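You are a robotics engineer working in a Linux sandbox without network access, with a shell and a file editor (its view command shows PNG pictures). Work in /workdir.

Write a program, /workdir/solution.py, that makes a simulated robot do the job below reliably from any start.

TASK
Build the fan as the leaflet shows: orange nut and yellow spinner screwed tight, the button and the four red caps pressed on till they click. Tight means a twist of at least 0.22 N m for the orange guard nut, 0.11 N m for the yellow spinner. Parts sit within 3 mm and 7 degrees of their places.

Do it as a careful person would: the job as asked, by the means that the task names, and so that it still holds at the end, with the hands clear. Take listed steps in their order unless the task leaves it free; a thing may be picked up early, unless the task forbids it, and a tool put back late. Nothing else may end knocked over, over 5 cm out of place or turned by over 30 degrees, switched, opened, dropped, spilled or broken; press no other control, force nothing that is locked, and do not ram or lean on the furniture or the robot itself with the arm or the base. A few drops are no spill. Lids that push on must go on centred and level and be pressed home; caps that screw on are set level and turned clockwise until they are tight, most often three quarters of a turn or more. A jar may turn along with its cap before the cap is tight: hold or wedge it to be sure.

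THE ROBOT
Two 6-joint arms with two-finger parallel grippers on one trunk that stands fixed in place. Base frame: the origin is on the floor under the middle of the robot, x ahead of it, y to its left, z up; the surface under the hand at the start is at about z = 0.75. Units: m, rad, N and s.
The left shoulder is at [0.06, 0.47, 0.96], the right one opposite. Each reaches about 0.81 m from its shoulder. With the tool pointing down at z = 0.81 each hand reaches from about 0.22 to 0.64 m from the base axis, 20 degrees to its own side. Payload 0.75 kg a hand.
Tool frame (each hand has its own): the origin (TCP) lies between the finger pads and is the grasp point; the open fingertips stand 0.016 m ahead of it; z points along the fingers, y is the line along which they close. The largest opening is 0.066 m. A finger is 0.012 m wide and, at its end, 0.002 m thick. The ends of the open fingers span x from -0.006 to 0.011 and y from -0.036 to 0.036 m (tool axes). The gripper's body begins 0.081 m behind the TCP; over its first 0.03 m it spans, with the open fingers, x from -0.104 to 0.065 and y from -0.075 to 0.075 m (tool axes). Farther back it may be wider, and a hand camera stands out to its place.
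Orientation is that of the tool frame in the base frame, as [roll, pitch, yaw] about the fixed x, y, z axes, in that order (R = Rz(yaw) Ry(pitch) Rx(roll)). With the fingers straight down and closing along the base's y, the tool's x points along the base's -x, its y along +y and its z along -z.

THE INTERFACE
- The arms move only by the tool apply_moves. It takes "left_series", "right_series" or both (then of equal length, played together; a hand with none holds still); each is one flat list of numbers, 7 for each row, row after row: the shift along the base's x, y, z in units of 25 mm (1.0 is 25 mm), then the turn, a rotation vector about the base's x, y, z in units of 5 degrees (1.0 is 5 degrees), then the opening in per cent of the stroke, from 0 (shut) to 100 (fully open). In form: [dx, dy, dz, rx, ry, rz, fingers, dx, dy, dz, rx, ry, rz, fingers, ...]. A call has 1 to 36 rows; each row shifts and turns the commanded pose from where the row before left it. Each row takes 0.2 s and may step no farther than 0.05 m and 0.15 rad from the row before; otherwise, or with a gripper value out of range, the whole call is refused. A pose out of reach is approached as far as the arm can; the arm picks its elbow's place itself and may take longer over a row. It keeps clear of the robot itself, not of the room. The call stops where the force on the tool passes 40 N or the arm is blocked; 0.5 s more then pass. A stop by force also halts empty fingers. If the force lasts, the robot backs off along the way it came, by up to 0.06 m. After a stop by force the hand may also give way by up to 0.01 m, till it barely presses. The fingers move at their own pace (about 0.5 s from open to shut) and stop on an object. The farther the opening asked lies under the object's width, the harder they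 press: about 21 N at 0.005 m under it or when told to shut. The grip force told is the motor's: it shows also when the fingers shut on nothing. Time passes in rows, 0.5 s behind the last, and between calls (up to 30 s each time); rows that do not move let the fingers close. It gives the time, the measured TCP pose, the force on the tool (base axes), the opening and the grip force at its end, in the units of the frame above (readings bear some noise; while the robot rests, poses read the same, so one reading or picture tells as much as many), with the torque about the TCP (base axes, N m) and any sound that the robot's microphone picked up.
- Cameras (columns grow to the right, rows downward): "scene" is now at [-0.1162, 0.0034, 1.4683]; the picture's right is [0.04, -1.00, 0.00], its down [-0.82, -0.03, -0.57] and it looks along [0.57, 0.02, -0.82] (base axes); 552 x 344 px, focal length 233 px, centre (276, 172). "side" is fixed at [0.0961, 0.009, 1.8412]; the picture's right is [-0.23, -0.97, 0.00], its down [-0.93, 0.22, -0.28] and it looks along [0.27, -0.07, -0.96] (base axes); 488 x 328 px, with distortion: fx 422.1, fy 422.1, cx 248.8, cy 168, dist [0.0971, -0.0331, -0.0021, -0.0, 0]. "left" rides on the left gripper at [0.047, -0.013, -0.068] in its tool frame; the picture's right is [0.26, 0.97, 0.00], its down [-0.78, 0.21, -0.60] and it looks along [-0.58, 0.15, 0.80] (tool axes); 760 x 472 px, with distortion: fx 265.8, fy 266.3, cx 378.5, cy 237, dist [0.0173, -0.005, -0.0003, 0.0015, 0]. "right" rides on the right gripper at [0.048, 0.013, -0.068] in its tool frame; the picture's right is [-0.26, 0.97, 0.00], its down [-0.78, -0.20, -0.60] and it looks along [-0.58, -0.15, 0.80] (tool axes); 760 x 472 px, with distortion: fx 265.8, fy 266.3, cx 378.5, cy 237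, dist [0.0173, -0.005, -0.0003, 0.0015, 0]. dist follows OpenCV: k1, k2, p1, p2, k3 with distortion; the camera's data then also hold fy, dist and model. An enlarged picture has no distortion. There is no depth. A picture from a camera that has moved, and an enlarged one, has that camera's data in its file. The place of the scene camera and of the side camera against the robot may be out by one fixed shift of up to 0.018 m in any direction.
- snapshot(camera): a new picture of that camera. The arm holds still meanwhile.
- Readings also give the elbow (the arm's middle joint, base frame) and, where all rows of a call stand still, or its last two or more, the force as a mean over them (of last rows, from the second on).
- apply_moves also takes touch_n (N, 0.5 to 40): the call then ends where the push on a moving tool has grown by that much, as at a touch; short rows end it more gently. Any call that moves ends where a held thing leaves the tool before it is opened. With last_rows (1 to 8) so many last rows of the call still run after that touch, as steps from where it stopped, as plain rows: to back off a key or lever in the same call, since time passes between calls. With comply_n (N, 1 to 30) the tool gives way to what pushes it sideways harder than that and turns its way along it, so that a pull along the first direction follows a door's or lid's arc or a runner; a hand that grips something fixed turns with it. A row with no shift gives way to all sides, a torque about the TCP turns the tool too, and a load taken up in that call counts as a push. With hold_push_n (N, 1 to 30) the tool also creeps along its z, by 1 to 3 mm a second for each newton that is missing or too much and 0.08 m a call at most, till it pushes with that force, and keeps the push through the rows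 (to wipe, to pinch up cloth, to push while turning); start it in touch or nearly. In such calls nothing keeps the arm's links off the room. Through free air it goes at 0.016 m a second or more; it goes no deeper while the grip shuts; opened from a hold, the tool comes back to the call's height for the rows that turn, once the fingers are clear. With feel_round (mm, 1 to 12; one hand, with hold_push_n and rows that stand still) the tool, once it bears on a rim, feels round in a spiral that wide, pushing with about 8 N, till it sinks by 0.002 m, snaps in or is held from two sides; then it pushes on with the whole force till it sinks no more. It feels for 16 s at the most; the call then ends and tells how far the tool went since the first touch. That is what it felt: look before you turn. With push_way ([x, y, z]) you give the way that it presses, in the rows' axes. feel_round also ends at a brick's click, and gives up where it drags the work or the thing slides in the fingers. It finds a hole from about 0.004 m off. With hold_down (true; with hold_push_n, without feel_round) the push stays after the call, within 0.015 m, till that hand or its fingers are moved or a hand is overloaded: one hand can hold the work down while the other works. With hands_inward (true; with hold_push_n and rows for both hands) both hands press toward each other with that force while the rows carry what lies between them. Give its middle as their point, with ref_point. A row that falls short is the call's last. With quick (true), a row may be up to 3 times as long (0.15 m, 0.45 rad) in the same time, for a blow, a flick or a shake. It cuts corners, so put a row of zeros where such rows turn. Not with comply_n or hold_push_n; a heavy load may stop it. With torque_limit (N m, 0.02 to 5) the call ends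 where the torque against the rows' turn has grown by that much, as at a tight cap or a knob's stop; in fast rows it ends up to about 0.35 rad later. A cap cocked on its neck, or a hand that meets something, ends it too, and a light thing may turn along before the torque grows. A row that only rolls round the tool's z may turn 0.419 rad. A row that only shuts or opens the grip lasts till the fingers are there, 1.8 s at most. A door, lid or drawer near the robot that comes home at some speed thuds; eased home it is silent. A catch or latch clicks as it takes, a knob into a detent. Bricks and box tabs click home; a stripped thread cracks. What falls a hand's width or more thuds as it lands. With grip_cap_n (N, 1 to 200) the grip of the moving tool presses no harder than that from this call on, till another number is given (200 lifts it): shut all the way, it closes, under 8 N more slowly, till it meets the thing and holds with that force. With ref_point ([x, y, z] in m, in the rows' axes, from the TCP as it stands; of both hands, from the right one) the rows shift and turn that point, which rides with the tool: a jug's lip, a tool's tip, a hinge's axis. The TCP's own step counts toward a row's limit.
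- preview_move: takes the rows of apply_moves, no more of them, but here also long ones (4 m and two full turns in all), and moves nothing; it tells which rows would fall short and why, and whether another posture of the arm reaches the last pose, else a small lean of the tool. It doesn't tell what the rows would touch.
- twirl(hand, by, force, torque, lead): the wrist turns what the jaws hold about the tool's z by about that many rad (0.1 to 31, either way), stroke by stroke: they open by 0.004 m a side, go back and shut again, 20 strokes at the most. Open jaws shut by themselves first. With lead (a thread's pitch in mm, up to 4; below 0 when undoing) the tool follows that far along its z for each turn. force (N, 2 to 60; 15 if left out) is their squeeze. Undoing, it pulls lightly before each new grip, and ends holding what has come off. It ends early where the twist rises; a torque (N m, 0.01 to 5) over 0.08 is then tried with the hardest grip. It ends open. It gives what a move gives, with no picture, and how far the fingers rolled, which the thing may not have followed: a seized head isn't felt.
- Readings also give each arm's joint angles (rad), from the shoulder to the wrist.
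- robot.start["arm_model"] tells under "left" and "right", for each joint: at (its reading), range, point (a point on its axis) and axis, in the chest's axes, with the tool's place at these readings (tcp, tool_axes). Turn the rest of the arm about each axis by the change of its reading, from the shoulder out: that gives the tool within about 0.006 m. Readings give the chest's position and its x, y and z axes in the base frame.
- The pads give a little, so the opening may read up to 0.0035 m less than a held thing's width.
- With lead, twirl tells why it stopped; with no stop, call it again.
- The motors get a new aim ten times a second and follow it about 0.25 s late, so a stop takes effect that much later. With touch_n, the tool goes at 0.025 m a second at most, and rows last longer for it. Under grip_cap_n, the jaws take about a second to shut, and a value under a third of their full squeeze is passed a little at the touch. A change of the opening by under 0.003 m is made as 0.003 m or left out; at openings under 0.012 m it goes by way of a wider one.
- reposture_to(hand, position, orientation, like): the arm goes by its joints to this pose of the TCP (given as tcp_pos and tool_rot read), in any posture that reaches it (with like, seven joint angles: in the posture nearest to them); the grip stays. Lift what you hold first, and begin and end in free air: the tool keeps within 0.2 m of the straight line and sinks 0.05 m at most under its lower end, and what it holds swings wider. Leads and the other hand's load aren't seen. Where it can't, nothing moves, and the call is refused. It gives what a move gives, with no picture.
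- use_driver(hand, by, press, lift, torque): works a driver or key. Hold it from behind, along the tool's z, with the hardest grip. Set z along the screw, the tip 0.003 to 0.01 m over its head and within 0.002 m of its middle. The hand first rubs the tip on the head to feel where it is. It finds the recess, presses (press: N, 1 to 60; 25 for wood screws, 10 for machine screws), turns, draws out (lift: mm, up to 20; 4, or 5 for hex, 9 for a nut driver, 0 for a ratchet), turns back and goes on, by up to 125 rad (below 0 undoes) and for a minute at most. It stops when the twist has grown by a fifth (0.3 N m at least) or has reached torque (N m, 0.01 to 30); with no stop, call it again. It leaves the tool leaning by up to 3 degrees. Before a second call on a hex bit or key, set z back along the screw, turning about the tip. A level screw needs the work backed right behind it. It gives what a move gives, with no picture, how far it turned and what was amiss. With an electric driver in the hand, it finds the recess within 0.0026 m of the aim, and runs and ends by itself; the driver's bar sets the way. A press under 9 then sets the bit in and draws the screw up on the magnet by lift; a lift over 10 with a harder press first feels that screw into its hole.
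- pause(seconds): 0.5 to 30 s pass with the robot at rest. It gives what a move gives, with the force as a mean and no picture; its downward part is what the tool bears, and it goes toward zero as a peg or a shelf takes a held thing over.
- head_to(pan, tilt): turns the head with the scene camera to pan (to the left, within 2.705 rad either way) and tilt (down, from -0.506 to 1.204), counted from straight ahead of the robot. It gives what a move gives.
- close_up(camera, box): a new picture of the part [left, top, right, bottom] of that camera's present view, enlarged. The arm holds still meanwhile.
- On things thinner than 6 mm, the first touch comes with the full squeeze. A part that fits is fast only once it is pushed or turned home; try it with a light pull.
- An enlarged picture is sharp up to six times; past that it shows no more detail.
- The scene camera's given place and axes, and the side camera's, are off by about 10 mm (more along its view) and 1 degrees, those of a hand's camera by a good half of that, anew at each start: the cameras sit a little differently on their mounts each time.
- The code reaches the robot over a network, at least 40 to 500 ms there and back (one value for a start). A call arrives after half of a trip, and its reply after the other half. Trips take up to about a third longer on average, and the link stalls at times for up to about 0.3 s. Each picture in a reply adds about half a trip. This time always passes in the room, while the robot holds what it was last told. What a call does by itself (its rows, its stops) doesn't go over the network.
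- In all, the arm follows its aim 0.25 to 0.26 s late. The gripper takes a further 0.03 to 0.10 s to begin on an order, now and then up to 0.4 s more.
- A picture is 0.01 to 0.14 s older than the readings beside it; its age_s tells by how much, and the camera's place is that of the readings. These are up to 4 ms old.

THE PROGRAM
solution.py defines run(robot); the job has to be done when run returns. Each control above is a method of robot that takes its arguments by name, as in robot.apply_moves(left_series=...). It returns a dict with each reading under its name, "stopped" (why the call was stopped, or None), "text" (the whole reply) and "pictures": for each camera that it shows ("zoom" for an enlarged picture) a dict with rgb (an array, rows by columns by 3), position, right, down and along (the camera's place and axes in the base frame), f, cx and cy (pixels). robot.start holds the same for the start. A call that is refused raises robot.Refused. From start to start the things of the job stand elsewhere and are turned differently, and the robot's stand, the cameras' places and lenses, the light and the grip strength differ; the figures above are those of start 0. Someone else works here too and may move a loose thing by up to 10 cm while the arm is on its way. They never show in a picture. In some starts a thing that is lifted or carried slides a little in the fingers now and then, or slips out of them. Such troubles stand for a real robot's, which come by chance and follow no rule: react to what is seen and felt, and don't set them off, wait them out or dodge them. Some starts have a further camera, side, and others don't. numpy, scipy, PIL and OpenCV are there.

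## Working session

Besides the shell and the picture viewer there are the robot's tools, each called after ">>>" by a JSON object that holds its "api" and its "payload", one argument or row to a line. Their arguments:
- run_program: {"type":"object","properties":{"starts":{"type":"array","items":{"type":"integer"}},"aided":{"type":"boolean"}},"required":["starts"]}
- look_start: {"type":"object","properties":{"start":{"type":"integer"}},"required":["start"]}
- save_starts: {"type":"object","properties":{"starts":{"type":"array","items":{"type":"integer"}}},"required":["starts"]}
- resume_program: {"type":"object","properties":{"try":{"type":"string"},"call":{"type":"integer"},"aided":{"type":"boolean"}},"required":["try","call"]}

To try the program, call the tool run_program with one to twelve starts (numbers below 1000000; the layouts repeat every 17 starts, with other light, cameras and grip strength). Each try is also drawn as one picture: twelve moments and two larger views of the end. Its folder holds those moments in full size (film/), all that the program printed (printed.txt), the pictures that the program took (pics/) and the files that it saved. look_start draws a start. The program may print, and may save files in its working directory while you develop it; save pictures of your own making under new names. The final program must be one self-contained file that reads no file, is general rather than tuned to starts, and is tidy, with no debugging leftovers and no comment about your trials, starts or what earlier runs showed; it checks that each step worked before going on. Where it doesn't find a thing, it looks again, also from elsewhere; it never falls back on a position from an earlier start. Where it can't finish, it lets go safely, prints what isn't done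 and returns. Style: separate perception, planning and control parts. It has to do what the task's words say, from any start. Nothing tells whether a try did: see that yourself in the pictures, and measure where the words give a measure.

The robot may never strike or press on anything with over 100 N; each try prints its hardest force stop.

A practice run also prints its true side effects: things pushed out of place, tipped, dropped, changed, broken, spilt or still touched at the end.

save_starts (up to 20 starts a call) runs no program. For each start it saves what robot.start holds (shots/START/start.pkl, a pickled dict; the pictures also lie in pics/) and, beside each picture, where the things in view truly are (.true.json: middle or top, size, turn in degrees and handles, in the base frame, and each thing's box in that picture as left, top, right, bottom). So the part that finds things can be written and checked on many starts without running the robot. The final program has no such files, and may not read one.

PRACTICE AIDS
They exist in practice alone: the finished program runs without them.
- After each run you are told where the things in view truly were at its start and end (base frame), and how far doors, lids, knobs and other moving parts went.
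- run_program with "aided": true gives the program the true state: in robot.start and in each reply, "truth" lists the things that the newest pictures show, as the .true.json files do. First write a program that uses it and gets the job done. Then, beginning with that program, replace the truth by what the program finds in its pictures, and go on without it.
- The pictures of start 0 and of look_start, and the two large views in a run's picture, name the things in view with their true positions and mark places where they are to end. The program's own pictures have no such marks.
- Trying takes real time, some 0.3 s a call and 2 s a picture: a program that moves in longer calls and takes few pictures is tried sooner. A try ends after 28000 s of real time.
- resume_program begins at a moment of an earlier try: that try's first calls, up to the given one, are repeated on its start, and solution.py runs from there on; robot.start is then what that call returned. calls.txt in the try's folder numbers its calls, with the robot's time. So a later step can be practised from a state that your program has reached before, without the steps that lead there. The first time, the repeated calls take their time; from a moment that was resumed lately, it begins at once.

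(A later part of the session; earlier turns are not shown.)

```bash
cd /workdir && cat src/m_skills.py dev/wrap.py dev/build.py
```

```text
# ======================================================================================
# Control: handling the parts
# ======================================================================================

SEATING_TURNS = np.array([0, 1, -1, 0, 2, -2]) * DEG     # how the front guard is turned from try to try
WOUND_BACK, STROKE = -2.75, 5.2     # the wrist's angle before a stroke of screwing, and the stroke
HARDEST_DRAG = 32                   # the force reading, joint friction included, at which a hold on the fan is given up
FREE_STROKES, MOST_STROKES = 7, 12   # a thread runs free for a little over six turns


@dataclass
class Load:
    """A part in a hand."""
    arm: Arm
    part: Part
    held: np.ndarray        # its pose in the tool frame
    plan: Transfer

    @property
    def kind(self):
        return self.part.kind

    @property
    def place(self):
        return self.arm.tool @ self.held

    @property
    def cloud(self):
        return apply(self.held, self.kind.cloud[::3])


class Hands(Crew):
    """The single actions of the job. Each one checks its result and raises a Setback if that is amiss."""
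    load = None
    mislaid = None      # the step whose part has left the hand on its way to its seat
    pending = None      # the step whose part is on its seat but has not yet been seen to be home
    strokes = 0         # how many strokes of screwing it has had
    fastened = 0        # 1 once that part has been pressed or screwed on, more if it needs nothing else for sure

    def find_fan(self, shot, load=(), world=None):
        if not locate_fan(shot, world or self.world, load):
            raise Setback("the fan is not where it was")

    def find_again(self, arm, part):
        """Measures a part from close by. Tells whether it lies as it was thought to."""
        world, before = self.world, part.place
        shot = self.look(arm, around(part.kind, part.place, 20 * MM))
        if part in world.fan:
            self.find_fan(shot)
        else:
            part.place = refind(shot, world, part)
            if part.place is None:
                world.forget(part)
                raise Setback(f"the {part.kind.name} is not where it was")
        part.inspected &= is_near(part.kind, part.place, before, 30 * DEG)
        return is_near(part.kind, part.place, before, 8 * DEG)

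    def inspect(self, part):
        """Looks closely at a small part that does not stand upright, to see how it rests and which end is which."""
        for _ in range(2):
            axis = part.place[:3, 2] if abs(part.place[2, 2]) < 0.5 else None
            if self.find_again(self.bring_eye_to(part, axis), part) or tilt_of(part.place) < 1:
                break
        part.inspected = True

    def grasp(self, plan):
        """Shuts a hand on a part. If the part turns out to lie otherwise, it only notes that and gives False."""
        arm, part = self.arms[plan.side], plan.part
        self.travel(arm, backed(part.place @ plan.hold, LOOK_BACK), GRIPS[part.kind].wide)
        if not self.find_again(arm, part):
            return False
        goal = part.place @ plan.hold
        if arm.approach(goal, way=goal[:3, 2]) > 3 * MM:
            raise Setback(f"the fingers did not get round the {part.kind.name}")
        if arm.resistance(goal[:3, 2]) > 8:
            arm.ease()
        arm.shut()
        if not arm.holds(part.kind):
            raise Setback(f"the fingers shut to {arm.opening / MM:.0f} mm on the {part.kind.name}")
        return True

    def take(self, plan):
        """Lifts a part and measures how it lies in the hand."""
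        if not self.grasp(plan):
            return False
        arm, part = self.arms[plan.side], plan.part
        held = inverse(arm.tool) @ part.place
        held = shifted(held, [0, inverse(plan.hold)[1, 3] - held[1, 3], 0])
        self.world.forget(part)
        self.load = Load(arm, part, held, plan)
        self.lift_clear()
        self.watch_load()
        return True

    def lift_clear(self):
        """Raises the part in the hand straight up, off the board or out of whatever it stands in."""
        load, arm, cloud = self.load, self.load.arm, self.world.cloud()
        around_it = cloud[np.linalg.norm(cloud[:, :2] - load.place[:2, 3], axis=1) < load.kind.radius + 3 * MM]
        height = max(45 * MM, around_it[:, 2].max(initial=0) + 12 * MM - load.place[2, 3])
        start = arm.tool
        arm.move(lifted(start, 15 * MM), 0.3)
        if arm.resistance(UP) > 9.5 and arm.miss(start)[2] > -5 * MM:
            self.mislaid = load.plan.step
            self.let_go(arm, GRIPS[load.kind].loose)
            raise Setback(f"the {load.kind.name} is stuck")
        arm.move(arm.chain.drawn_in(lifted(start, min(height, 90 * MM))))

    def watch_load(self, *subjects):
        """Checks that the part is still in the hand and measures how it lies there."""
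        load = self.load
        if not load.arm.holds(load.kind):
            raise Setback(f"the {load.kind.name} has slipped out of the fingers")
        shot = self.look(load.arm, np.vstack([around(load.kind, load.place, 8 * MM), *subjects]))
        held = held_pose(shot, load.kind, load.held, self.world.parts)
        if held is None:
            raise Setback(f"the {load.kind.name} does not show in the hand")
        load.held, load.part.place = held, shot.tool @ held
        return shot

    def carry(self, place):
        load = self.load
        self.travel(load.arm, load.arm.chain.drawn_in(place @ inverse(load.held)), load=load.cloud)

    def let_go(self, arm, opening):
        """Opens the fingers and draws them off the part."""
        with contextlib.suppress(Setback):
            arm.ease()
        arm.open_to(opening)
        self.load = None
        arm.move(backed(arm.tool, 20 * MM), 0.3)
        arm.move(arm.chain.drawn_in(backed(arm.tool, LOOK_BACK - 20 * MM)))

    def set_down(self, spot, hold):
        """Leaves the part in the hand at a spot on the board."""
        load = self.load
        arm, part = load.arm, load.part
        self.travel(arm, arm.chain.drawn_in(lifted(spot @ hold, 35 * MM)), load=load.cloud)
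        self.watch_load()
        goal = plan_lowering(arm.chain, self.world, load.kind, spot, hold, load.held)
        arm.approach(lifted(goal, 4 * MM), load.held[:3, 3])
        arm.push(2)
        part.place = settled(part.kind, load.place)
        self.let_go(arm, max(GRIPS[part.kind].wide, plan_release(self.world, part, arm.tool)))
        self.world.loose.append(part)
        self.find_again(arm, part)

    def drag(self, plan):
        """Draws the fan along the board, taking some of its weight so that its feet slide."""
        before = plan.part.place
        if not self.grasp(plan):
            return
        arm = self.arms[plan.side]
        start = arm.tool
        goal = plan.spot @ inverse(before) @ start
        try:
            for _ in range(7):
                if arm.miss(start)[2] > -4 * MM:
                    arm.nudge(np.r_[7 * MM * UP, 0, 0, 0])
            for tool in waypoints(start, goal, int(length(arm.miss(goal)) / (15 * MM)) + 3)[1:] + [goal]:
                step = difference(lifted(tool, 4 * MM * (arm.resistance(UP) < 10)), arm.tool)
                arm.nudge(step * min(1, 25 * MM / length(step[:3])))
                if not arm.holds(plan.part.kind):
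                    raise Setback("the fan has slipped out of the fingers")
                if length(arm.reading("ft_force")) > HARDEST_DRAG:
                    arm.chain.failed.append(arm.tool)
                    break
        finally:
            motion = difference(arm.tool, start) * [1, 1, 0, 0, 0, 1]
            self.world.move_fan(nudged(plan.part.place, motion) @ inverse(plan.part.place))
        self.let_go(arm, GRIPS[plan.part.kind].wide)
        self.find_fan(self.look(arm))

    def sight_seat(self, step):
        """Measures the part in the hand, in pictures that also show its seat."""
        return self.watch_load(around(CAP, lifted(self.world.seat(step), max(0.0, step.entry - CAP.height))))

    def choose_turn(self, step):
        turn = plan_seating(self.load.arm.chain, self.world, step, self.load.held)
        if turn is None:
            raise Setback(f"the {step.kind.name} cannot be brought to its seat as it lies in the hand")
        return turn

    def hand_at_seat(self, step, turn):
        return self.world.seat(step) @ turn @ inverse(self.load.held)

    def look_at_seat(self, step, turn):
        """Measures the part in the hand and its seat in the same pictures. Gives the hand's pose for the part's home."""
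        shot = self.sight_seat(step)
        if step.kind in SMALL:
            locate_fan(shot, self.world, [self.load.part])
        elif step.kind is not FRONT:    # from close by it hides the rear guard
            track_fan(shot, self.world, 4 * MM, [self.load.part])
        return self.hand_at_seat(step, turn)

    def insert(self, step, turn):
        """Lowers the part in the hand onto its seat. Tells whether it has gone on."""
        arm, point, clicks = self.load.arm, self.load.held[:3, 3], self.link.clicks
        arm.approach(lifted(self.hand_at_seat(step, turn), step.entry + HOVER), point)
        goal, point = self.look_at_seat(step, turn), self.load.held[:3, 3]
        if angle_between(goal[:3, 2], arm.tool[:3, 2]) > 2.5 * DEG:
            arm.move(lifted(goal, step.entry + HOVER + 5 * MM), 0.3)
        arm.creep(lifted(goal, step.entry + 2 * MM), point, onward=True)
        if step.kind is REAR:
            if arm.creep(lifted(goal, -1.5 * MM), point, press=7 * MM) < 6 * MM:
                arm.shuffle(self.world.foot.place)
        elif step.kind is PROPELLER:
            arm.push(step.push, 3.0)
            if -arm.miss(goal, point)[2] > step.entry / 2:
                arm.feel_in(step.push)
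        else:
            arm.feel_in(step.push)
        if self.link.clicks > clicks:
            return True
        arm.ease()
        if step.kind in SMALL:
            goal, point = self.look_at_seat(step, turn), self.load.held[:3, 3]
        miss = arm.miss(goal, point)
        return -miss[2] < (step.entry + step.rest) / 2 and length(miss[:2]) < (3 * MM if step.kind in SMALL else 8 * MM)

    def press(self, arm, step, clicks):
        """Pushes down ever harder until there are more clicks than this."""
        for extra in (2, 6):
            if self.link.clicks == clicks:
                arm.push(step.push + extra, 2.4)

    def bring_home(self, step):
        """Puts the part in the hand on its seat, clicks it on if it clicks, and lets go."""
        load, world = self.load, self.world
        arm, clicks = load.arm, self.link.clicks
        self.carry(lifted(world.seat(step) @ self.choose_turn(step), step.over + HOVER + 22 * MM))
        if not locate_fan(self.sight_seat(step), world, [load.part]) and step.kind is not FRONT:
            raise Setback("the fan is not where it was")
        turn = self.choose_turn(step)
        for twist in turns_about_z(SEATING_TURNS if step.kind is FRONT else np.zeros(3)):
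            self.carry(lifted(world.seat(step) @ turn, step.over + HOVER + 22 * MM))
            before = load.held
            if self.insert(step, turn @ twist):
                break
            if step.kind in SMALL and not is_near(step.kind, load.held, before, 10 * DEG):
                raise Setback(f"the {step.kind.name} has tipped in the fingers")
            self.lift_clear()
        else:
            raise Setback(f"the {step.kind.name} does not go onto its seat")
        if step.clicks:
            self.press(arm, step, clicks)
        load.part.place = load.place if step.kind is PROPELLER else load.place @ inverse(turn)
        opening = plan_release(world, load.part, arm.tool)
        world.fit(load.part, step)
        self.expect(step, step.clicks and self.link.clicks > clicks)
        self.let_go(arm, opening)

    def expect(self, step, clicked=False):
        """Notes that a step's part is to be looked at on its seat."""
        self.pending, self.strokes, self.fastened = step, 0, 2 * (clicked or not step.rest)

    def error_on_seat(self, arm, step):
        """Measures a fitted part. Gives its pose in the frame of its home, or None if it does not show there."""
        part, below = self.world.fitted[step], self.world.up_to(step)
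        shot, before = self.look(arm, around(step.kind, part.place, 15 * MM)), below.foot.place
        if not locate_fan(shot, below, [part]):
            return None
        part.place = below.foot.place @ inverse(before) @ part.place
        place = seated_pose(shot, below, step, part.place)
        part.place = part.place if place is None else place
        return None if place is None else inverse(below.seat(step)) @ place

    def height_on_seat(self, step):
        """How high over its home a fitted part sits; None if it is off its seat, and then it counts as loose again."""
        part, seen = self.world.fitted[step], False
        for eye in (self.eye_on, self.bring_eye_to):
            error = self.error_on_seat(eye(part), step)
            seen |= error is not None
            if error is not None and (is_seated(step, error) or self.fastened and step.rest):
                if step.kind is REAR:
                    self.world.centre_under_guard()
                return error[2, 3]
        self.world.loose += [part] * seen
        del self.world.fitted[step]
        return None

    def centre_over(self, arm, step):
        """Brings the open fingers down around a part on the shaft, with the wrist wound back."""
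        goal = screwing_pose(arm.chain, step, self.world.foot.place, WOUND_BACK)
        self.travel(arm, lifted(goal, SCREW_LOOK), GRIPS[step.kind].wide)
        self.find_fan(self.look(arm, around(step.kind, self.world.fitted[step].place, 15 * MM)))
        goal = screwing_pose(arm.chain, step, self.world.foot.place, WOUND_BACK)
        if arm.approach(goal) > 3 * MM:
            raise Setback(f"the fingers did not get round the {step.kind.name}")
        arm.ease()
        return goal

    def tighten(self, arm, step, idle):
        """One stroke in small steps, given the twist that the wrist shows when idle. Tells whether the part is tight.

        The readings are noisy, so medians count. A slightly lower twist that lasts will do, as the fingers may slip.
        """
        twists = [0.0] * 16
        while arm.angles[5] < WOUND_BACK + STROKE:
            arm.roll(0.03 if max(twists[-2:]) > 0.08 else 0.15)
            twists.append(arm.twist - idle)
            if np.median(twists[-3:]) > step.twist or np.median(twists[-16:]) > 0.82 * step.twist:
                return True
        return False

    def screw_on(self, step):
        """Runs a part down its thread in quick strokes, and then tightens it."""
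        arm = min(self.arms.values(), key=lambda arm: screwing_cost(arm.chain, step, self.world.foot.place))
        goal, idles = self.centre_over(arm, step), []
        for _ in range(MOST_STROKES):
            arm.roll(0.15)
            idles.append(arm.twist)
            arm.shut()
            if not arm.holds(step.kind):
                raise Setback(f"the fingers shut to {arm.opening / MM:.0f} mm on the {step.kind.name}")
            self.strokes += 1
            if self.strokes <= FREE_STROKES:
                if not arm.spin(STROKE, 0.6 * step.twist):
                    self.strokes = FREE_STROKES
                    arm.ease()
            elif self.tighten(arm, step, np.median(idles)):
                self.fastened += 1
                return self.let_go(arm, GRIPS[step.kind].wide)
            arm.open_to(GRIPS[step.kind].wide)
            arm.roll(WOUND_BACK - arm.angles[5])
            miss = arm.miss(goal)
            if length(miss[:2]) > 2 * MM or abs(miss[2]) > 2.5 * MM:
                goal = self.centre_over(arm, step)
        raise Setback(f"the {step.kind.name} does not come tight")

    def push_on(self, step):
        """Presses a part on with the shut fingertips."""
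        part, clicks = self.world.fitted[step], self.link.clicks
        plan = plan_push(self.chains, self.world, step)
        if not plan.part:
            raise Setback(f"the top of the {step.kind.name} cannot be reached")
        arm = self.arms[plan.side]
        self.travel(arm, arm.chain.drawn_in(lifted(self.world.seat(step) @ plan.hold, 30 * MM)), GRIPS[step.kind].wide)
        self.find_fan(self.look(arm, around(step.kind, part.place)))
        goal = self.world.seat(step) @ plan.hold
        arm.shut()
        arm.approach(lifted(goal, step.rest + 2 * MM))
        self.press(arm, step, clicks)
        self.fastened += 1 + (self.link.clicks > clicks)
        arm.move(arm.chain.drawn_in(lifted(arm.tool, 30 * MM)))
        arm.open_to(GRIPS[step.kind].wide)


# ---------------------------------------------------------------- development wrapper
import pickle, sys, time, base64, zlib, traceback, re
np.set_printoptions(precision=1, suppress=True, linewidth=200)
KINDS = {k.name: k for k in (FOOT, REAR, FRONT, PROPELLER, NUT, SPINNER, BUTTON, CAP)}
TRUE_NAMES = {'foot': 'fan foot with motor', 'rear guard': 'rear guard', 'front guard': 'front guard', 'propeller': 'blue propeller',
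              'nut': 'orange guard nut', 'spinner': 'yellow spinner', 'button': 'black push button', 'cap': 'red guard cap'}
RESUME = @RESUME@
STOP = @STOP@
class D:
    calls = []; shots = []; states = []; lines = []; pics = 0; job = None; truth = []; n0 = 0; depth = 0; t0 = time.time(); setbacks = 0
_print = print
def note(*a):
    D.lines.append('%4d %s' % (D.n0 + len(D.calls), '  ' * D.depth + ' '.join(str(x) for x in a)))
def print(*a):
    D.setbacks += 'Setback' in str(a[0]); note('PRINT', *a); _print(D.n0 + len(D.calls), *a)
def dump_world(w):
    if w is None: return None
    return dict(board=w.board, foot=w.foot.place, loose=[(p.kind.name, p.place) for p in w.loose], fitted=[(STEPS.index(s), p.place) for s, p in w.fitted.items()])
def load_world(d):
    return World(d['board'], Part(FOOT, squared(d['foot'])), [Part(KINDS[n], squared(p)) for n, p in d['loose']], {STEPS[i]: Part(STEPS[i].kind, squared(p)) for i, p in d['fitted']})
def dump_lens(l): return l and dict(told=l.told, errors=l.errors.copy(), gains=l.gains)
def dump_job(j):
    return dict(call=D.n0 + len(D.calls), world=dump_world(j.world), scene=dump_lens(j.scene), station=j.station, surveyed=j.surveyed,
                pending=j.pending and STEPS.index(j.pending), fast=j.fastened, strokes=j.strokes, start=D.start,
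                load=j.load and dict(side=j.load.arm.side, kind=j.load.kind.name, held=j.load.held, hold=j.load.plan.hold),
                arms={s: dict(lens=dump_lens(a.lens), aim=a.aim, aim_known=a.aim_known, lead=a.lead, sag=a.sag, fingers=a.fingers) for s, a in j.arms.items()},
                readings={k: v for k, v in j.link.readings.items() if k not in ('pictures', 'truth', 'text')})
def load_job(robot, d):
    j = Job.__new__(Job); j.link = Link(robot); j.link.readings = d['readings']; j.arms = {}
    for s, v in d['arms'].items():
        a = j.arms[s] = Arm.__new__(Arm); a.link, a.side, a.chain = j.link, s, Chain(d['start'], s)
        a.lens = Lens(v['lens']['told'], a.chain); a.lens.errors[:], a.lens.gains = v['lens']['errors'], v['lens']['gains']
        for k in ('aim', 'aim_known', 'lead', 'sag', 'fingers'): setattr(a, k, v[k])
    j.chains = {s: a.chain for s, a in j.arms.items()}
    j.scene = Lens(d['scene']['told']); j.scene.errors, j.scene.gains = d['scene']['errors'], d['scene']['gains']
    j.world = d['world'] and load_world(d['world']); j.station, j.surveyed = d['station'], d['surveyed']; j.pending = None if d.get('pending') is None else STEPS[d['pending']]; j.fastened = int(d.get('fast') or 0); j.strokes = d.get('strokes', 0)
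    if d['load']:
        l = d['load']; p = Part(KINDS[l['kind']], j.arms[l['side']].tool @ l['held']); j.load = Load(j.arms[l['side']], p, l['held'], Transfer(0, l['side'], p, l.get('hold')))
    return j
def patch(owner, name):
    def deco(f):
        old = owner[name] if isinstance(owner, dict) else getattr(owner, name)
        new = lambda *a, **k: f(old, *a, **k)
        if isinstance(owner, dict): owner[name] = new
        else: setattr(owner, name, new)
    return deco
G = globals()
@patch(Link, 'call')
def _(old, s, name, **k):
    try: r = old(s, name, **k)
    except Setback as e:
        note('REFUSED', name, e); raise
    D.calls.append((name, k, {a: b for a, b in r.items() if a not in ('pictures',)}))
    D.pics += len(r.get('pictures') or {})
    if r.get('truth') is not None and name in ('snapshot',): D.truth = r['truth']
    if r.get('stopped') or r.get('heard'): note('REPLY', re.sub('stopped in row|the commanded pose.*', '', str(r.get('stopped'))), r.get('heard'))
    return r
def versus(kind, place):
    best = None
    for t in D.truth:
        if t['name'] == TRUE_NAMES.get(kind.name):
            c = middle_of(kind, place) if kind is not FOOT else apply(place, [.0293, 0, .078])
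            e = (c - t['centre']) * 1e3
            if best is None or length(e) < length(best[0]): best = e, t
    return '' if best is None else 'err %s tilt %s' % (best[0], best[1].get('tilt')) + (' yaw %s' % best[1].get('yaw') if kind in (REAR, FRONT) else '')
def show(kind, p): return '%s %s tilt %.1f yaw %.1f %s' % (kind.name, p[:3, 3] * 1e3, tilt_of(p) / DEG, heading(p[:3, 0]) / DEG, versus(kind, p))
D.quiet = False
@patch(G, 'measure')
def _(old, shot, kind, guess, *a, **k):
    f = old(shot, kind, guess, *a, **k)
    if not D.quiet: note('. %.2f/%d' % (f.share, f.count), show(kind, f.place), 'moved', difference(f.place, guess) * [1e3, 1e3, 1e3, 57.3, 57.3, 57.3])
    return f
@patch(G, 'settle_small')
def _(old, shot, kind, *a):
    q, D.quiet = D.quiet, True; f = old(shot, kind, *a); D.quiet = q
    note('.s %.2f/%d' % (f.share, f.count), show(kind, f.place)); return f
@patch(G, 'hole_contrast')
def _(old, *a):
    r = old(*a); note('.hole %.2f' % r); return r
@patch(G, 'sight_fingers')
def _(old, *a):
    r = old(*a); note('.fingers', r and '%.2f/%d' % (r.fit.share, r.fit.count)); return r
@patch(Crew, 'shoot')
def _(old, s, camera, lens, subjects=(), opening=None):
    first = D.pics; shot = old(s, camera, lens, subjects, opening)
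    note('shot', len(D.shots), camera, len(shot.views))
    D.shots.append(dict(camera=camera, first=first, count=len(shot.views), opening=opening, state=dump_job(s), stack=[f.name for f in traceback.extract_stack() if f.name not in ('_', '<lambda>')][-5:]))
    return shot
def brief(x):
    if isinstance(x, Transfer):
        return 'no plan' if not x.part else '%s %s tilt %.0f cost %.1f %s' % (x.side, show(x.part.kind, x.part.place), angle_between(x.hold[:3, 2], -UP) / DEG * np.sign(-x.hold[2, 0] + 1e-9), x.cost,
            'step %d' % STEPS.index(x.step) if x.step else 'to %s' % (x.spot[:3, 3] * 1e3))
    if isinstance(x, Step): return x.kind.name
    if isinstance(x, Arm): return x.side
    if isinstance(x, Part): return x.kind.name
    if isinstance(x, (float, np.floating)): return '%.4f' % x
    if isinstance(x, np.ndarray): return str(x[:3, 3] * 1e3) if x.shape == (4, 4) else str(x * 1e3) if x.size < 7 else ''
    if isinstance(x, (tuple,)): return ' '.join(map(brief, x))
    return '' if isinstance(x, (Shot, list, World, dict)) else str(x)
def trace(owner, name, after=None):
    @patch(owner, name)
    def _(old, s, *a, **k):
        note(name, *map(brief, a)); D.depth += 1; t = time.process_time()
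        try: r = old(s, *a, **k)
        finally: D.depth -= 1
        if r is not None or after: note(' ->', brief(r), after(s, *a) if after else '', '(%.0fs)' % (time.process_time() - t) if time.process_time() - t > 3 else '')
        return r
for n in 'grasp take set_down drag bring_home insert height_on_seat centre_over screw_on push_on let_go sight_seat recover put_back next_transfer try_viewpoint'.split(): trace(Job, n)
trace(Job, 'watch_load', lambda s, *a: 'held %s %s o %.1f' % (s.load.held[:3, 3] * 1e3, s.load.held[:3, 2] / DEG, s.load.arm.opening * 1e3))
trace(Job, 'survey', lambda s: '\n      '.join([''] + [show(p.kind, p.place) for p in s.world.parts] + ['board %s %.1f' % (s.world.board[:3, 3] * 1e3, heading(s.world.board[:3, 0]) / DEG)]))
trace(Job, 'calibrate_arm', lambda s, a, *_: '%s %s scene %s' % (a.lens.errors[:3] * 1e3, a.lens.errors[3:] / DEG, s.scene.errors[:6] * [1e3, 1e3, 1e3, 57, 57, 57]))
for n in ('tighten',): trace(Job, n, lambda s, a, *_: 'twist %.2f q6 %.2f' % (a.twist, a.angles[5]))
@patch(Arm, 'push')
def _(old, s, *a, **k):
    before = s.tool; old(s, *a, **k); t = s.link.readings['text']; note('push', *a, k, 'moved', difference(s.tool, before) * [1e3, 1e3, 1e3, 57, 57, 57], 'F', np.array(s.reading('ft_force')), re.findall('first touch: (.*)', t))
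trace(G, 'plan_station')
@patch(Arm, 'creep')
def _(old, s, target, point=np.zeros(3), *a, **k):
    r = old(s, target, point, *a, **k); note('creep left %.1f miss %s turn %s F %s' % (r * 1e3, s.miss(target, point) * 1e3, difference(target, s.tool)[3:] / DEG, np.array(s.reading('ft_force')))); return r
@patch(Arm, 'shut')
def _(old, s, *a):
    before = s.tool; old(s, *a); note('shut %.1f moved %s' % (s.opening * 1e3, (s.tool - before)[:3, 3] * 1e3))
class Halt(BaseException): pass
@patch(Job, 'act')
def _(old, s):
    D.states.append(dump_job(s)); note('=== act', len(D.states) - 1, 'cpu %.0f wall %.0f' % (time.process_time(), time.time() - D.t0)); save()
    if STOP and eval(STOP): raise Halt
    return old(s)
@patch(Job, '__init__')
def _(old, s, robot):
    if RESUME:
        d = pickle.loads(zlib.decompress(base64.b64decode(RESUME))); D.start, D.n0 = d['start'], d['call']; s.__dict__ = load_job(robot, d).__dict__; s.begin = lambda: None
    else:
        D.start = {k: robot.start[k] for k in ('arm_model', 'chest position', 'chest axes')}; old(s, robot)
    D.job = s
def save():
    open('trace.txt', 'w').write('\n'.join(D.lines) + '\n')
    pickle.dump(dict(n0=D.n0, calls=D.calls, shots=D.shots, states=D.states), open('log.pkl', 'wb'))
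_run = run
def run(robot):
    try: _run(robot)
    except Halt: _print('halted')
    except Exception: note(traceback.format_exc()); _print(traceback.format_exc()[-700:])
    finally:
        note('end cpu %.0f wall %.0f' % (time.process_time(), time.time() - D.t0)); save(); _print('calls', len(D.calls), 'cpu %.0f wall %.0f' % (time.process_time(), time.time() - D.t0))
"""build.py [final] | [stop=EXPR] [resume=RUN:ACT] [extra=FILE]"""
import sys,glob,pickle,base64,zlib,re
o=dict(a.split('=',1) for a in sys.argv[1:] if '=' in a)
s='\n\n\n'.join(open(f).read().strip('\n') for f in sorted(glob.glob('/workdir/src/[a-z]_*.py')))+'\n'
if 'final' not in sys.argv:
    r=None
    if 'resume' in o:
        run,k=o['resume'].split(':'); L=pickle.load(open(glob.glob(f'/workdir/runs/{run}*')[0]+'/log.pkl','rb')); d=L['shots'][int(k[1:])]['state'] if k[0]=='s' else L['states'][int(k)]; r=base64.b64encode(zlib.compress(pickle.dumps(d))).decode(); print('resume at call',d['call'])
    s+=open('/workdir/dev/wrap.py').read().replace('@RESUME@',repr(r)).replace('@STOP@',repr(o.get('stop')))
    if 'extra' in o: s+=open(o['extra']).read()
compile(s,'solution.py','exec'); open('/workdir/solution.py','w').write(s); print(len(s.split('\n')),'lines')
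```

```bash
cd /workdir && cat src/h_room.py src/i_holds.py
```

```text
# ======================================================================================
# Planning: room for the hand, and routes
# ======================================================================================

AMPLE = 25 * MM             # more room than this is of no further use
GRAZE = 1 * MM              # how far the shapes' margins allow a thing to reach into the hand
FOREARM_RADIUS = 45 * MM
# A finger's sections from the palm to the tip: z, least and greatest x, and thickness.
FINGER_SECTIONS = np.array([(-81, -24, 26, 52), (-38, -21, 24, 46), (-24, -16, 16.4, 19.7), (16, -3, 9.5, 2.5)]) * MM
# The low and high corners of the camera and of the gripper's body, with y folded to its size.
HAND_BOXES = np.array([[(26, 0, -90), (72, 38, -52)], [(-104, 0, -200), (65, 75, -81)]]) * MM
HAND_CLOUD = np.vstack([cloud_of(finger_mesh(50 * MM), spacing=10 * MM)] + [
    np.stack(np.meshgrid(*np.linspace([low[0], -high[1], low[2]], high, 8).T), -1).reshape(-1, 3)
    for low, high in HAND_BOXES])


def surroundings(board):
    """Points on what stands around the board: the leaflet and the tub behind it, the furniture beside the table."""
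    rise, y = np.meshgrid(np.arange(0, 0.28, 0.02), np.arange(-0.6, 0.6, 0.02))
    behind = np.stack([BOARD_HALF[0] + 0.03 + 0.5 * rise, y, rise], -1).reshape(-1, 3)
    rise, x = np.meshgrid(np.arange(0, 0.13, 0.02), np.arange(-0.1, 0.3, 0.02))
    beside = np.stack([x, np.full_like(x, BOARD_HALF[1] + 0.18), rise], -1).reshape(-1, 3)
    return apply(board, np.vstack([behind, beside, beside * [1, -1, 1]]))


class Obstacles:
    """Everything that a hand has to keep clear of."""

    def __init__(self, world, walls=True):
        self.world = world
        self.tree = cKDTree(np.vstack([world.cloud()] + [surroundings(world.board)] * walls))
        self.high = self.tree.data[self.tree.data[:, 2] > BOARD_TOP + 0.07][::3]

    def hand_room(self, tool, opening, cloud=None):
        """The least distance from the hand to a thing; negative if that reaches into the hand."""
        to_tool = inverse(tool)
        x, y, z = to_tool[:3, :3] @ (self.tree.data if cloud is None else cloud).T + to_tool[:3, 3:]
        depth, back, front, thickness = FINGER_SECTIONS.T
        y = np.abs(y)
        by_body = (z < HAND_BOXES[0, 1, 2] + AMPLE) & (y < 0.1) & (np.abs(x) < 0.13)
        by_fingers = (z < depth[-1] + AMPLE) & (y < 0.11) & (np.abs(x) < 0.05)
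        body = np.array([x[by_body], y[by_body], z[by_body]])
        x, y, z = x[by_fingers], y[by_fingers] - opening / 2, z[by_fingers]
        fingers = [np.maximum(np.interp(z, depth, back) - x, x - np.interp(z, depth, front)),
                   np.maximum(-y, y - np.interp(z, depth, thickness)), z - depth[-1]]
        outside = np.hstack([fingers] + [np.maximum(low - body, body - high) for low, high in HAND_BOXES[..., None]])
        return float(np.sqrt((np.maximum(outside, 0) ** 2).sum(0).min(initial=AMPLE ** 2)) or outside.max(0).min())

    def floor_room(self, tool, opening):
        """How high the fingertips, or with a margin the rest of the hand, are above the board or the table."""
        depth, back, front, _ = FINGER_SECTIONS[-1]
        tips = [(x, y, depth) for x in (back, front) for y in (-opening / 2, opening / 2)]
        corners = [(x, y, high[2]) for low, high in HAND_BOXES for x in (low[0], high[0]) for y in (-high[1], high[1])]
        points = apply(tool, tips + corners)
        return float((points[:, 2] - self.world.floor(points) - np.repeat([0, 5 * MM], [4, 8])).min())

    def forearm_room(self, chain, tool):
        elbow, wrist = chain.joints(chain.solve(tool))
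        points, bone = self.high - elbow, wrist - elbow
        aside = points - np.outer(np.clip(points @ bone / (bone @ bone), 0, 1), bone)
        return float(np.linalg.norm(aside, axis=1).min(initial=np.inf) - FOREARM_RADIUS)

    def room(self, chain, tool, opening, load=None):
        """The least room for an arm and for a load, given as points in the tool frame."""
        rooms = [max(self.hand_room(tool, opening), 0), self.floor_room(tool, opening), self.forearm_room(chain, tool),
                 deck_room(tool) + 5 * MM]
        if load is not None:
            points = apply(tool, load)
            rooms += [self.tree.query(points, distance_upper_bound=AMPLE)[0].min(), points[:, 2].min() - BOARD_TOP]
        return min(rooms)

    def crowding(self, tool, opening, chain=None):
        """A cost for a hand that works at a pose; high where it may graze a thing, infinite where it does not fit."""
        if self.floor_room(tool, opening) < 0.5 * MM or chain and self.forearm_room(chain, tool) < 10 * MM:
            return np.inf
        room = self.hand_room(tool, opening)
        if room > -GRAZE and tool[2, 3] < BOARD_TOP + 0.07:     # the way down may lead past something that overhangs
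            above = min(self.hand_room(lifted(tool, height), opening, self.high) for height in (0.035, 0.07, 0.11))
            room = min(room, above / 2 - 3 * MM)
        return 3 * shortfall(room, 7 * MM) ** 2 + 8 * shortfall(room + GRAZE, 2.5 * MM) if room > -GRAZE else np.inf


def rows_for(chain, start, end, speed):
    """How many rows a move between joint angles needs at a speed, 1 being the briskest."""
    step, turn = difference(chain.forward(end), chain.forward(start)), np.abs(end - start)
    return int(np.ceil(max(length(step[:3]) / 0.03, turn[:3].max() / 0.06, turn[3:].max() / 0.1,
                           length(step[3:]) / 0.11, 1e-3) / speed))


def line(chain, start, target, speed):
    """Joint angles along a straight line from joint angles to a pose."""
    tool = chain.forward(start)
    step, count = difference(target, tool), rows_for(chain, start, chain.solve(target), speed)
    return [chain.solve(nudged(tool, step * k / count)) for k in range(1, count + 1)]


def arc(chain, start, target, speed):
    """Joint angles that change evenly from joint angles to those of a pose, gently at both ends."""
    end = chain.solve(target)
    count = rows_for(chain, start, end, speed) + 1
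    while True:
        shares = np.interp(np.arange(count + 1), [0, 1, max(count - 1, 1), count], [0, 0.5, count - 1.4, count - 0.9])
        path = start + np.outer(shares / shares[-1], end - start)
        poses = [chain.forward(q) for q in path]
        steps = np.array([difference(a, b) for a, b in zip(poses, poses[1:])])
        if np.linalg.norm(steps[:, 3:], axis=1).max() < 0.125 and np.linalg.norm(steps[:, :3], axis=1).max() < 0.036:
            return list(path[1:])
        count += 2


def plan_route(chain, start, target, obstacles, opening, load=None, speed=1.0):
    """Joint angles from joint angles to a pose, over whatever is in the way; None if there is no way."""
    ends = [chain.forward(start), target]
    end_rooms = [obstacles.room(chain, end, opening, load) - 2 * MM for end in ends]

    def clear(angles, margin):
        tool = chain.forward(angles)
        near_ends = [room + 20 * (margin - 6 * MM) * length(tool[:3, 3] - end[:3, 3]) for room, end in zip(end_rooms, ends)]
        return obstacles.room(chain, tool, opening, load) >= min(margin, *near_ends)

    heights = np.arange(min(end[2, 3] for end in ends), 1.16, 0.025)
    for margin, height in itertools.product((20 * MM, 12 * MM, 6 * MM), heights):
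        first, last = (chain.drawn_in(lifted(end, height - end[2, 3])) if end[2, 3] < height else None for end in ends)
        path = [start]
        if first is not None:
            path += line(chain, start, first, 0.7 * speed)
            path += path[-1:]
        path += arc(chain, path[-1], target if last is None else last, speed)
        if last is not None:
            path += path[-1:] + line(chain, path[-1], target, 0.7 * speed)
        if all(clear(b, margin) and clear((a + b) / 2, margin) for a, b in zip(path, path[1:])):
            return path[1:]
    return None

# ======================================================================================
# Planning: how to hold a part and where to take it
# ======================================================================================

FULL_OPENING = 66 * MM
LOOK_BACK = 55 * MM         # how far short of a part the hand stops to look at it
HOVER = 12 * MM             # how high a part is held over its seat for the last look
STEEPEST = 38 * DEG         # how far the hand can lean just above the board
RELAY_COST = 3.0
LYING_COST = 12.0
YAWS = np.arange(24) * 15 * DEG


@dataclass
class Grip:
    """Where the pads take a part."""
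    height: float
    width: float
    gap: float = 14 * MM    # how much wider the fingers open to pass it
    radius: float = 0.0     # how far from its axis

    @property
    def wide(self):
        return min(FULL_OPENING, self.width + self.gap)

    @property
    def loose(self):
        """The opening that just frees the part."""
        return self.width + 8 * MM


GRIPS = {FOOT: Grip(107 * MM, 27 * MM), REAR: Grip(36 * MM, 5 * MM, 23 * MM, 85.5 * MM),
         FRONT: Grip(51 * MM, 40 * MM), PROPELLER: Grip(24.5 * MM, 32.2 * MM), NUT: Grip(10 * MM, 47.7 * MM),
         SPINNER: Grip(12 * MM, 27 * MM), BUTTON: Grip(11 * MM, 22 * MM), CAP: Grip(12 * MM, 16 * MM)}


def hold_pose(kind, side, tilt, hand=1):
    """The tool's pose in a part's frame. A leaning hand holds nearer to its tips, which keeps them off the floor."""
    grip, rotation = GRIPS[kind], facing(side, tilt)
    pad = PAD + 3 * MM * np.sin(2 * tilt) ** 2 * UP
    height = grip.height if abs(tilt) < 2 else kind.height - grip.height
    return pose(height * UP + hand * grip.radius * level(side + np.pi / 2) - rotation @ pad, rotation)


def likenesses(kind):
    """The turns about its axis that make no difference to a part's fit."""
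    return turns_about_z(np.arange(4) * np.pi / 2 if kind in (REAR, FRONT) else YAWS)


@functools.cache
def holds_of(kind):
    """The tilts of the distinct ways to hold a part, and their poses by way and by likeness."""
    tilts = [0, 8, 15, 22, 28, 33, 38, 42] + [52, 58, 90, 142, 148] * (kind in SMALL)
    ways = list(itertools.product(YAWS[:6] if kind in (REAR, FRONT) else [0.0],
                                  np.unique(np.outer(tilts, [DEG, -DEG])), (1, -1) if kind is REAR else (1,)))
    return np.array([way[1] for way in ways]), np.array([likenesses(kind) @ hold_pose(kind, *way) for way in ways])


def tilt_cost(tilts):
    steepness = (np.minimum(np.abs(tilts), 50 * DEG) / (30 * DEG)) ** 2
    return 0.5 * (steepness + steepness ** 2) * np.where(tilts < 0, 1.3, 1)


def add_crowding(costs, obstacles, tools, opening, chain=None):
    """Adds the crowding to the costs of tool poses, leaving out those that cannot be the least in their row."""
    sums = np.full(costs.shape, np.inf)
    for row in np.ndindex(costs.shape[:-1]):
        for k in np.argsort(costs[row]):
            if costs[row][k] >= sums[row].min():
                break
            sums[row][k] = costs[row][k] + obstacles.crowding(tools[row][k], opening, chain)
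    return sums


def pick_costs(chain, kind, tools, obstacles=None):
    """What it costs to take or leave a part at each of an array of tool poses."""
    costs = chain.strain(tools) + 0.2 * chain.strain(backed(tools, LOOK_BACK)) + 5 * tools[..., 2, 1] ** 2
    costs[tools[..., 2, 2] > -np.cos(48 * DEG)] = np.inf
    return add_crowding(costs, obstacles, tools, GRIPS[kind].wide, chain) if obstacles else costs


def seat_costs(chain, step, tools, obstacles=None):
    """What it costs to bring a part home with each of an array of tool poses."""
    costs = chain.strain(lifted(tools, step.over + HOVER)) + 0.2 * chain.strain(tools)
    costs[tools[..., 2, 2] > -np.cos(48 * DEG)] = np.inf
    return add_crowding(costs, obstacles, tools, GRIPS[step.kind].loose, chain) if obstacles else costs


@functools.cache
def seat_crowding(step):
    """The crowding of each of a part's holds at its seat, which is the same wherever the fan stands."""
    place = pose(WORK_PLACE)
    obstacles = Obstacles(World(place, None, []).before(step, place), walls=False)
    return np.array([[obstacles.crowding(tool, GRIPS[step.kind].loose) if tilt_of(tool) > 132 * DEG else np.inf
                      for tool in way] for way in place @ step.home @ holds_of(step.kind)[1]])


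def seat_costs_by_way(chain, step, foot_place, obstacles=None):
    tilts, holds = holds_of(step.kind)
    costs = seat_costs(chain, step, foot_place @ step.home @ holds, obstacles)
    return (costs if obstacles else costs + seat_crowding(step)).min(1) + tilt_cost(tilts)


@dataclass
class Transfer:
    """A part to be taken by an arm with a hold; it goes to a spot on the board, or else to a step's seat."""
    cost: float
    side: str = None
    part: Part = None
    hold: np.ndarray = None
    spot: np.ndarray = None
    step: Step = None


NO_TRANSFER = Transfer(np.inf)


def cheapest(plans):
    return min([NO_TRANSFER, *plans], key=lambda plan: plan.cost)


def plan_fitting(chains, world, parts, step):
    """The best way to take one of these parts straight to its seat."""
    holds, obstacles, plans = holds_of(step.kind)[1], Obstacles(world), []
    for side, chain in chains.items():
        seats = seat_costs_by_way(chain, step, world.foot.place, obstacles)
        ways = np.flatnonzero(np.isfinite(seats))
        for part in parts if len(ways) else []:
            costs = pick_costs(chain, part.kind, part.place @ holds[ways], obstacles) + seats[ways, None]
            best = np.unravel_index(np.argmin(costs), costs.shape)
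            plans.append(Transfer(costs[best], side, part, holds[ways][best], step=step))
    return cheapest(plans)


def plan_seating(chain, world, step, held):
    """The turn about its axis with which a part in the hand is best brought home; None if there is none."""
    turns = likenesses(step.kind) if step.kind in (REAR, FRONT) else turns_about_z(np.arange(72) * 5 * DEG)
    tools = world.seat(step) @ turns @ inverse(held)
    costs = seat_costs(chain, step, tools, Obstacles(world))
    return turns[np.argmin(costs)] if np.isfinite(costs.min()) else None


def plan_release(world, part, tool):
    """How wide the fingers can open around a part without coming near to anything else."""
    grip, obstacles = GRIPS[part.kind], Obstacles(world)
    openings = np.linspace(min(FULL_OPENING, grip.width + 26 * MM), grip.loose, 7)
    rooms = [min(obstacles.hand_room(tool, opening), obstacles.floor_room(tool, opening), 4 * MM) for opening in openings]
    return openings[np.argmax(np.array(rooms) > max(rooms) - 0.5 * MM)]


def plan_push(chains, world, step):
    """How the shut fingertips are best set on the top of a part at its home."""
    obstacles, plans = Obstacles(world.before(step, world.foot.place)), []
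    tips = np.r_[PAD[:2], FINGER_SECTIONS[-1, 0]]
    for (side, chain), tilt in itertools.product(chains.items(), np.array([0, 10, 20, 30, 40]) * DEG):
        holds = np.array([pose(step.kind.height * UP - facing(yaw, tilt) @ tips, facing(yaw, tilt)) for yaw in YAWS])
        tools = world.seat(step) @ holds
        costs = add_crowding(chain.strain(lifted(tools, 15 * MM)) + tilt_cost(tilt), obstacles, tools, 0.0, chain)
        plans.append(Transfer(costs.min(), side, world.fitted[step], holds[np.argmin(costs)], step=step))
    return cheapest(plans)


def plan_viewpoint(chains, world, part, axis=None):
    """An arm and a pose from which its camera sees a part from close by, along an axis if one is given."""
    obstacles, sight, point = Obstacles(world), unit(np.array([-47.0, 0, 68])), middle_of(part.kind, part.place)
    rotations = [facing(yaw, tilt * DEG) for yaw in YAWS for tilt in (-15, 0, 15, 30)]
    tools = np.array([pose(point - distance * turn @ sight, turn) for turn in rotations for distance in (0.08, 0.12, 0.16)])
    rays = tools[:, :3, :3] @ sight
    others = cKDTree(np.vstack([apply(other.place, other.kind.cloud) for other in world.parts if other is not part]))
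    gaps = others.query(point - rays[:, None] * np.linspace(0.01, 0.16, 31)[:, None], distance_upper_bound=AMPLE)[0]
    costs = 20 * np.linalg.norm(tools[:, :3, 3] - point, axis=1) + 2 * shortfall(gaps, 12 * MM).sum(1)
    costs += 4 * (1 + rays[:, 2]) if axis is None else 12 * shortfall(np.abs(rays @ axis), 0.65)
    options = [(cost, side, tool) for side, chain in chains.items() for cost, tool in zip(costs + chain.strain(tools), tools)]
    for cost, side, tool in sorted(options, key=lambda option: option[0]):
        if np.isfinite(cost) and obstacles.room(chains[side], tool, FULL_OPENING) > 15 * MM:
            return side, tool
    return None, None


def plan_lowering(chain, world, kind, spot, hold, held):
    """The tool's pose for setting down a part that lies in the hand otherwise than the planned hold has it."""
    planned, obstacles = spot @ hold, Obstacles(world)
    righting = rotvec(rot_between((planned @ held)[:3, 2], spot[:3, 2]))
    for share in (1.0, 0.5, 0.0):
        tool = nudged(planned, np.r_[0, 0, 0, share * righting])
        points = apply(tool @ held, kind.mesh.points)
        tool = shifted(tool, np.r_[(spot - tool @ held)[:2, 3], (world.floor(points) - points[:, 2]).max()])
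        if np.isfinite(chain.strain(tool) + obstacles.crowding(tool, GRIPS[kind].wide, chain)):
            break
    return tool


def resting_pose(kind, tilt):
    """How a part that is held with a tilt is set down: upright or on its side, or at a lean that it drops back from."""
    lying = abs(tilt) > 70 * DEG
    rotation = rot_y(np.sign(tilt) * max(lying * np.pi / 2, abs(tilt) - STEEPEST))
    middle, lowest = rotation[0, 2] * kind.height / 2, (kind.mesh.points @ rotation[2]).min()
    return pose([-middle * lying, 0, -lowest], rotation)


def free_spots(kind, board, taken):
    """Places on the board where a part can stand clear of these points, and what their nearness costs."""
    margin = [55 * MM, -61 * MM] if kind is FRONT else min(kind.radius, 40 * MM) + 15 * MM
    spots = apply(board, level_grid(np.zeros(3), BOARD_HALF - margin, 20 * MM).reshape(-1, 3))
    gaps = cKDTree(taken[:, :2]).query(spots[:, :2])[0] - kind.radius
    return spots[gaps > 15 * MM], 2 * shortfall(gaps[gaps > 15 * MM], 60 * MM) ** 2


class Prospect:
    """How a part could be taken on from one place or another once its turn has come, with the foot at a station."""

    def __init__(self, chains, world, part, station):
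        steps = world.steps_for(part.kind)
        self.chains, self.kind = chains, part.kind
        due = steps[0] is world.steps_left[0] and station is world.foot.place
        self.world = (world if due else world.before(steps[0], station)).without(part)
        self.obstacles = Obstacles(self.world)
        self.seats = {side: np.min([seat_costs_by_way(chain, step, station, self.obstacles) for step in steps], 0)
                      for side, chain in chains.items()}

    def cost(self, place, exact=True):
        """The cost of taking it to its seat if it stands, else of standing it up."""
        tilts, holds = holds_of(self.kind)
        best = np.inf
        for side, chain in self.chains.items():
            after = self.seats[side] if tilt_of(place) < 1 else np.where(np.abs(tilts) < 70 * DEG, LYING_COST, np.inf)
            ways = np.isfinite(after)
            picks = pick_costs(chain, self.kind, place @ holds[ways], self.obstacles if exact else None)
            best = (picks + after[ways, None]).min(initial=best)
        return best


def relay_options(chain, side, part, picks, spots, spot_costs):
    """Ways for an arm to set a part down, costed as if nothing else stood near the spot."""
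    tilts, holds = holds_of(part.kind)
    ways = np.flatnonzero(np.isfinite(picks.min(1)))
    if not len(ways):
        return
    chosen = holds[ways, np.argmin(picks[ways], 1)]
    tools = turns_about_z(YAWS) @ np.array([resting_pose(part.kind, tilts[way]) @ holds[way, 0] for way in ways])[:, None]
    way_costs = picks.min(1) + tilt_cost(tilts) + LYING_COST * (np.abs(tilts) > 70 * DEG)
    for spot, spot_cost in zip(spots, spot_costs):
        costs = pick_costs(chain, part.kind, shifted(tools, spot)) + way_costs[ways, None]
        for way, turn in zip(*np.unravel_index(np.argsort(costs, None)[:24:4], costs.shape)):
            place = shifted(tools[way, turn], spot) @ inverse(chosen[way])
            yield Transfer(costs[way, turn] + spot_cost, side, part, chosen[way], place)


def plan_relay(chains, world, part, station, keep_clear=()):
    """The best way to set a part down so that it can be fitted when the foot is at a station."""
    kind, prospect, rest = part.kind, Prospect(chains, world, part, station), world.without(part)
    now, meanwhile = Obstacles(world), Obstacles(rest)
    spots, costs = free_spots(kind, world.board, np.vstack([rest.cloud(), prospect.world.cloud(), *keep_clear]))
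    costs += np.linalg.norm(spots - part.place[:3, 3], axis=1) + [prospect.cost(pose(spot), False) for spot in spots]
    options = [plan for side, chain in chains.items() for plan in relay_options(
        chain, side, part, pick_costs(chain, kind, part.place @ holds_of(kind)[1], now), spots, costs)]
    plans = []
    for plan in sorted(options, key=lambda plan: plan.cost):
        if len(plans) == 20 or plan.cost >= cheapest(plans).cost:
            break
        plan.cost += meanwhile.crowding(plan.spot @ plan.hold, GRIPS[kind].wide, chains[plan.side])
        if np.isfinite(plan.cost):
            rest_place = settled(kind, plan.spot)
            plan.cost += prospect.cost(rest_place) - min(prospect.cost(rest_place, False), LYING_COST)
            plans += [plan] * bool(np.isfinite(plan.cost))
    return cheapest(plans)


def plan_unloading(chain, world, taken):
    """A spot for a part that was taken for a transfer which cannot be done."""
    kind, obstacles = taken.part.kind, Obstacles(world)
    picks = np.where(np.abs(holds_of(kind)[1] - taken.hold).max((2, 3)) < 1e-6, 0, np.inf)
    spots, costs = free_spots(kind, world.board, world.cloud())
    costs += 3 * np.linalg.norm(spots - taken.part.place[:3, 3], axis=1)
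    options = sorted(relay_options(chain, taken.side, taken.part, picks, spots, costs), key=lambda plan: plan.cost)
    return next((plan for plan in options if np.isfinite(
        plan.cost + obstacles.crowding(plan.spot @ plan.hold, GRIPS[kind].wide, chain))), NO_TRANSFER)


def plan_fetching(chains, world, part, station, keep_clear=()):
    """A relay for a part, or else for one that stands in the way of the hand that would take it."""
    plan = plan_relay(chains, world, part, station, keep_clear)
    if plan.part:
        return plan
    plan = plan_relay(chains, World(world.board, world.foot, [part], world.fitted), part, station, keep_clear)
    if not plan.part:
        return plan
    tool = part.place @ plan.hold
    hand = apply(tool, HAND_CLOUD)
    for other in sorted(world.without(part).loose, key=lambda other: length((other.place - part.place)[:3, 3])):
        if Obstacles(World(world.board, other, []), walls=False).hand_room(tool, GRIPS[part.kind].wide) < 5 * MM:
            low = hand[hand[:, 2] < BOARD_TOP + other.kind.height]
            plan = plan_relay(chains, world, other, station, [low, *keep_clear])
            if plan.part:
                return plan
    return NO_TRANSFER
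```

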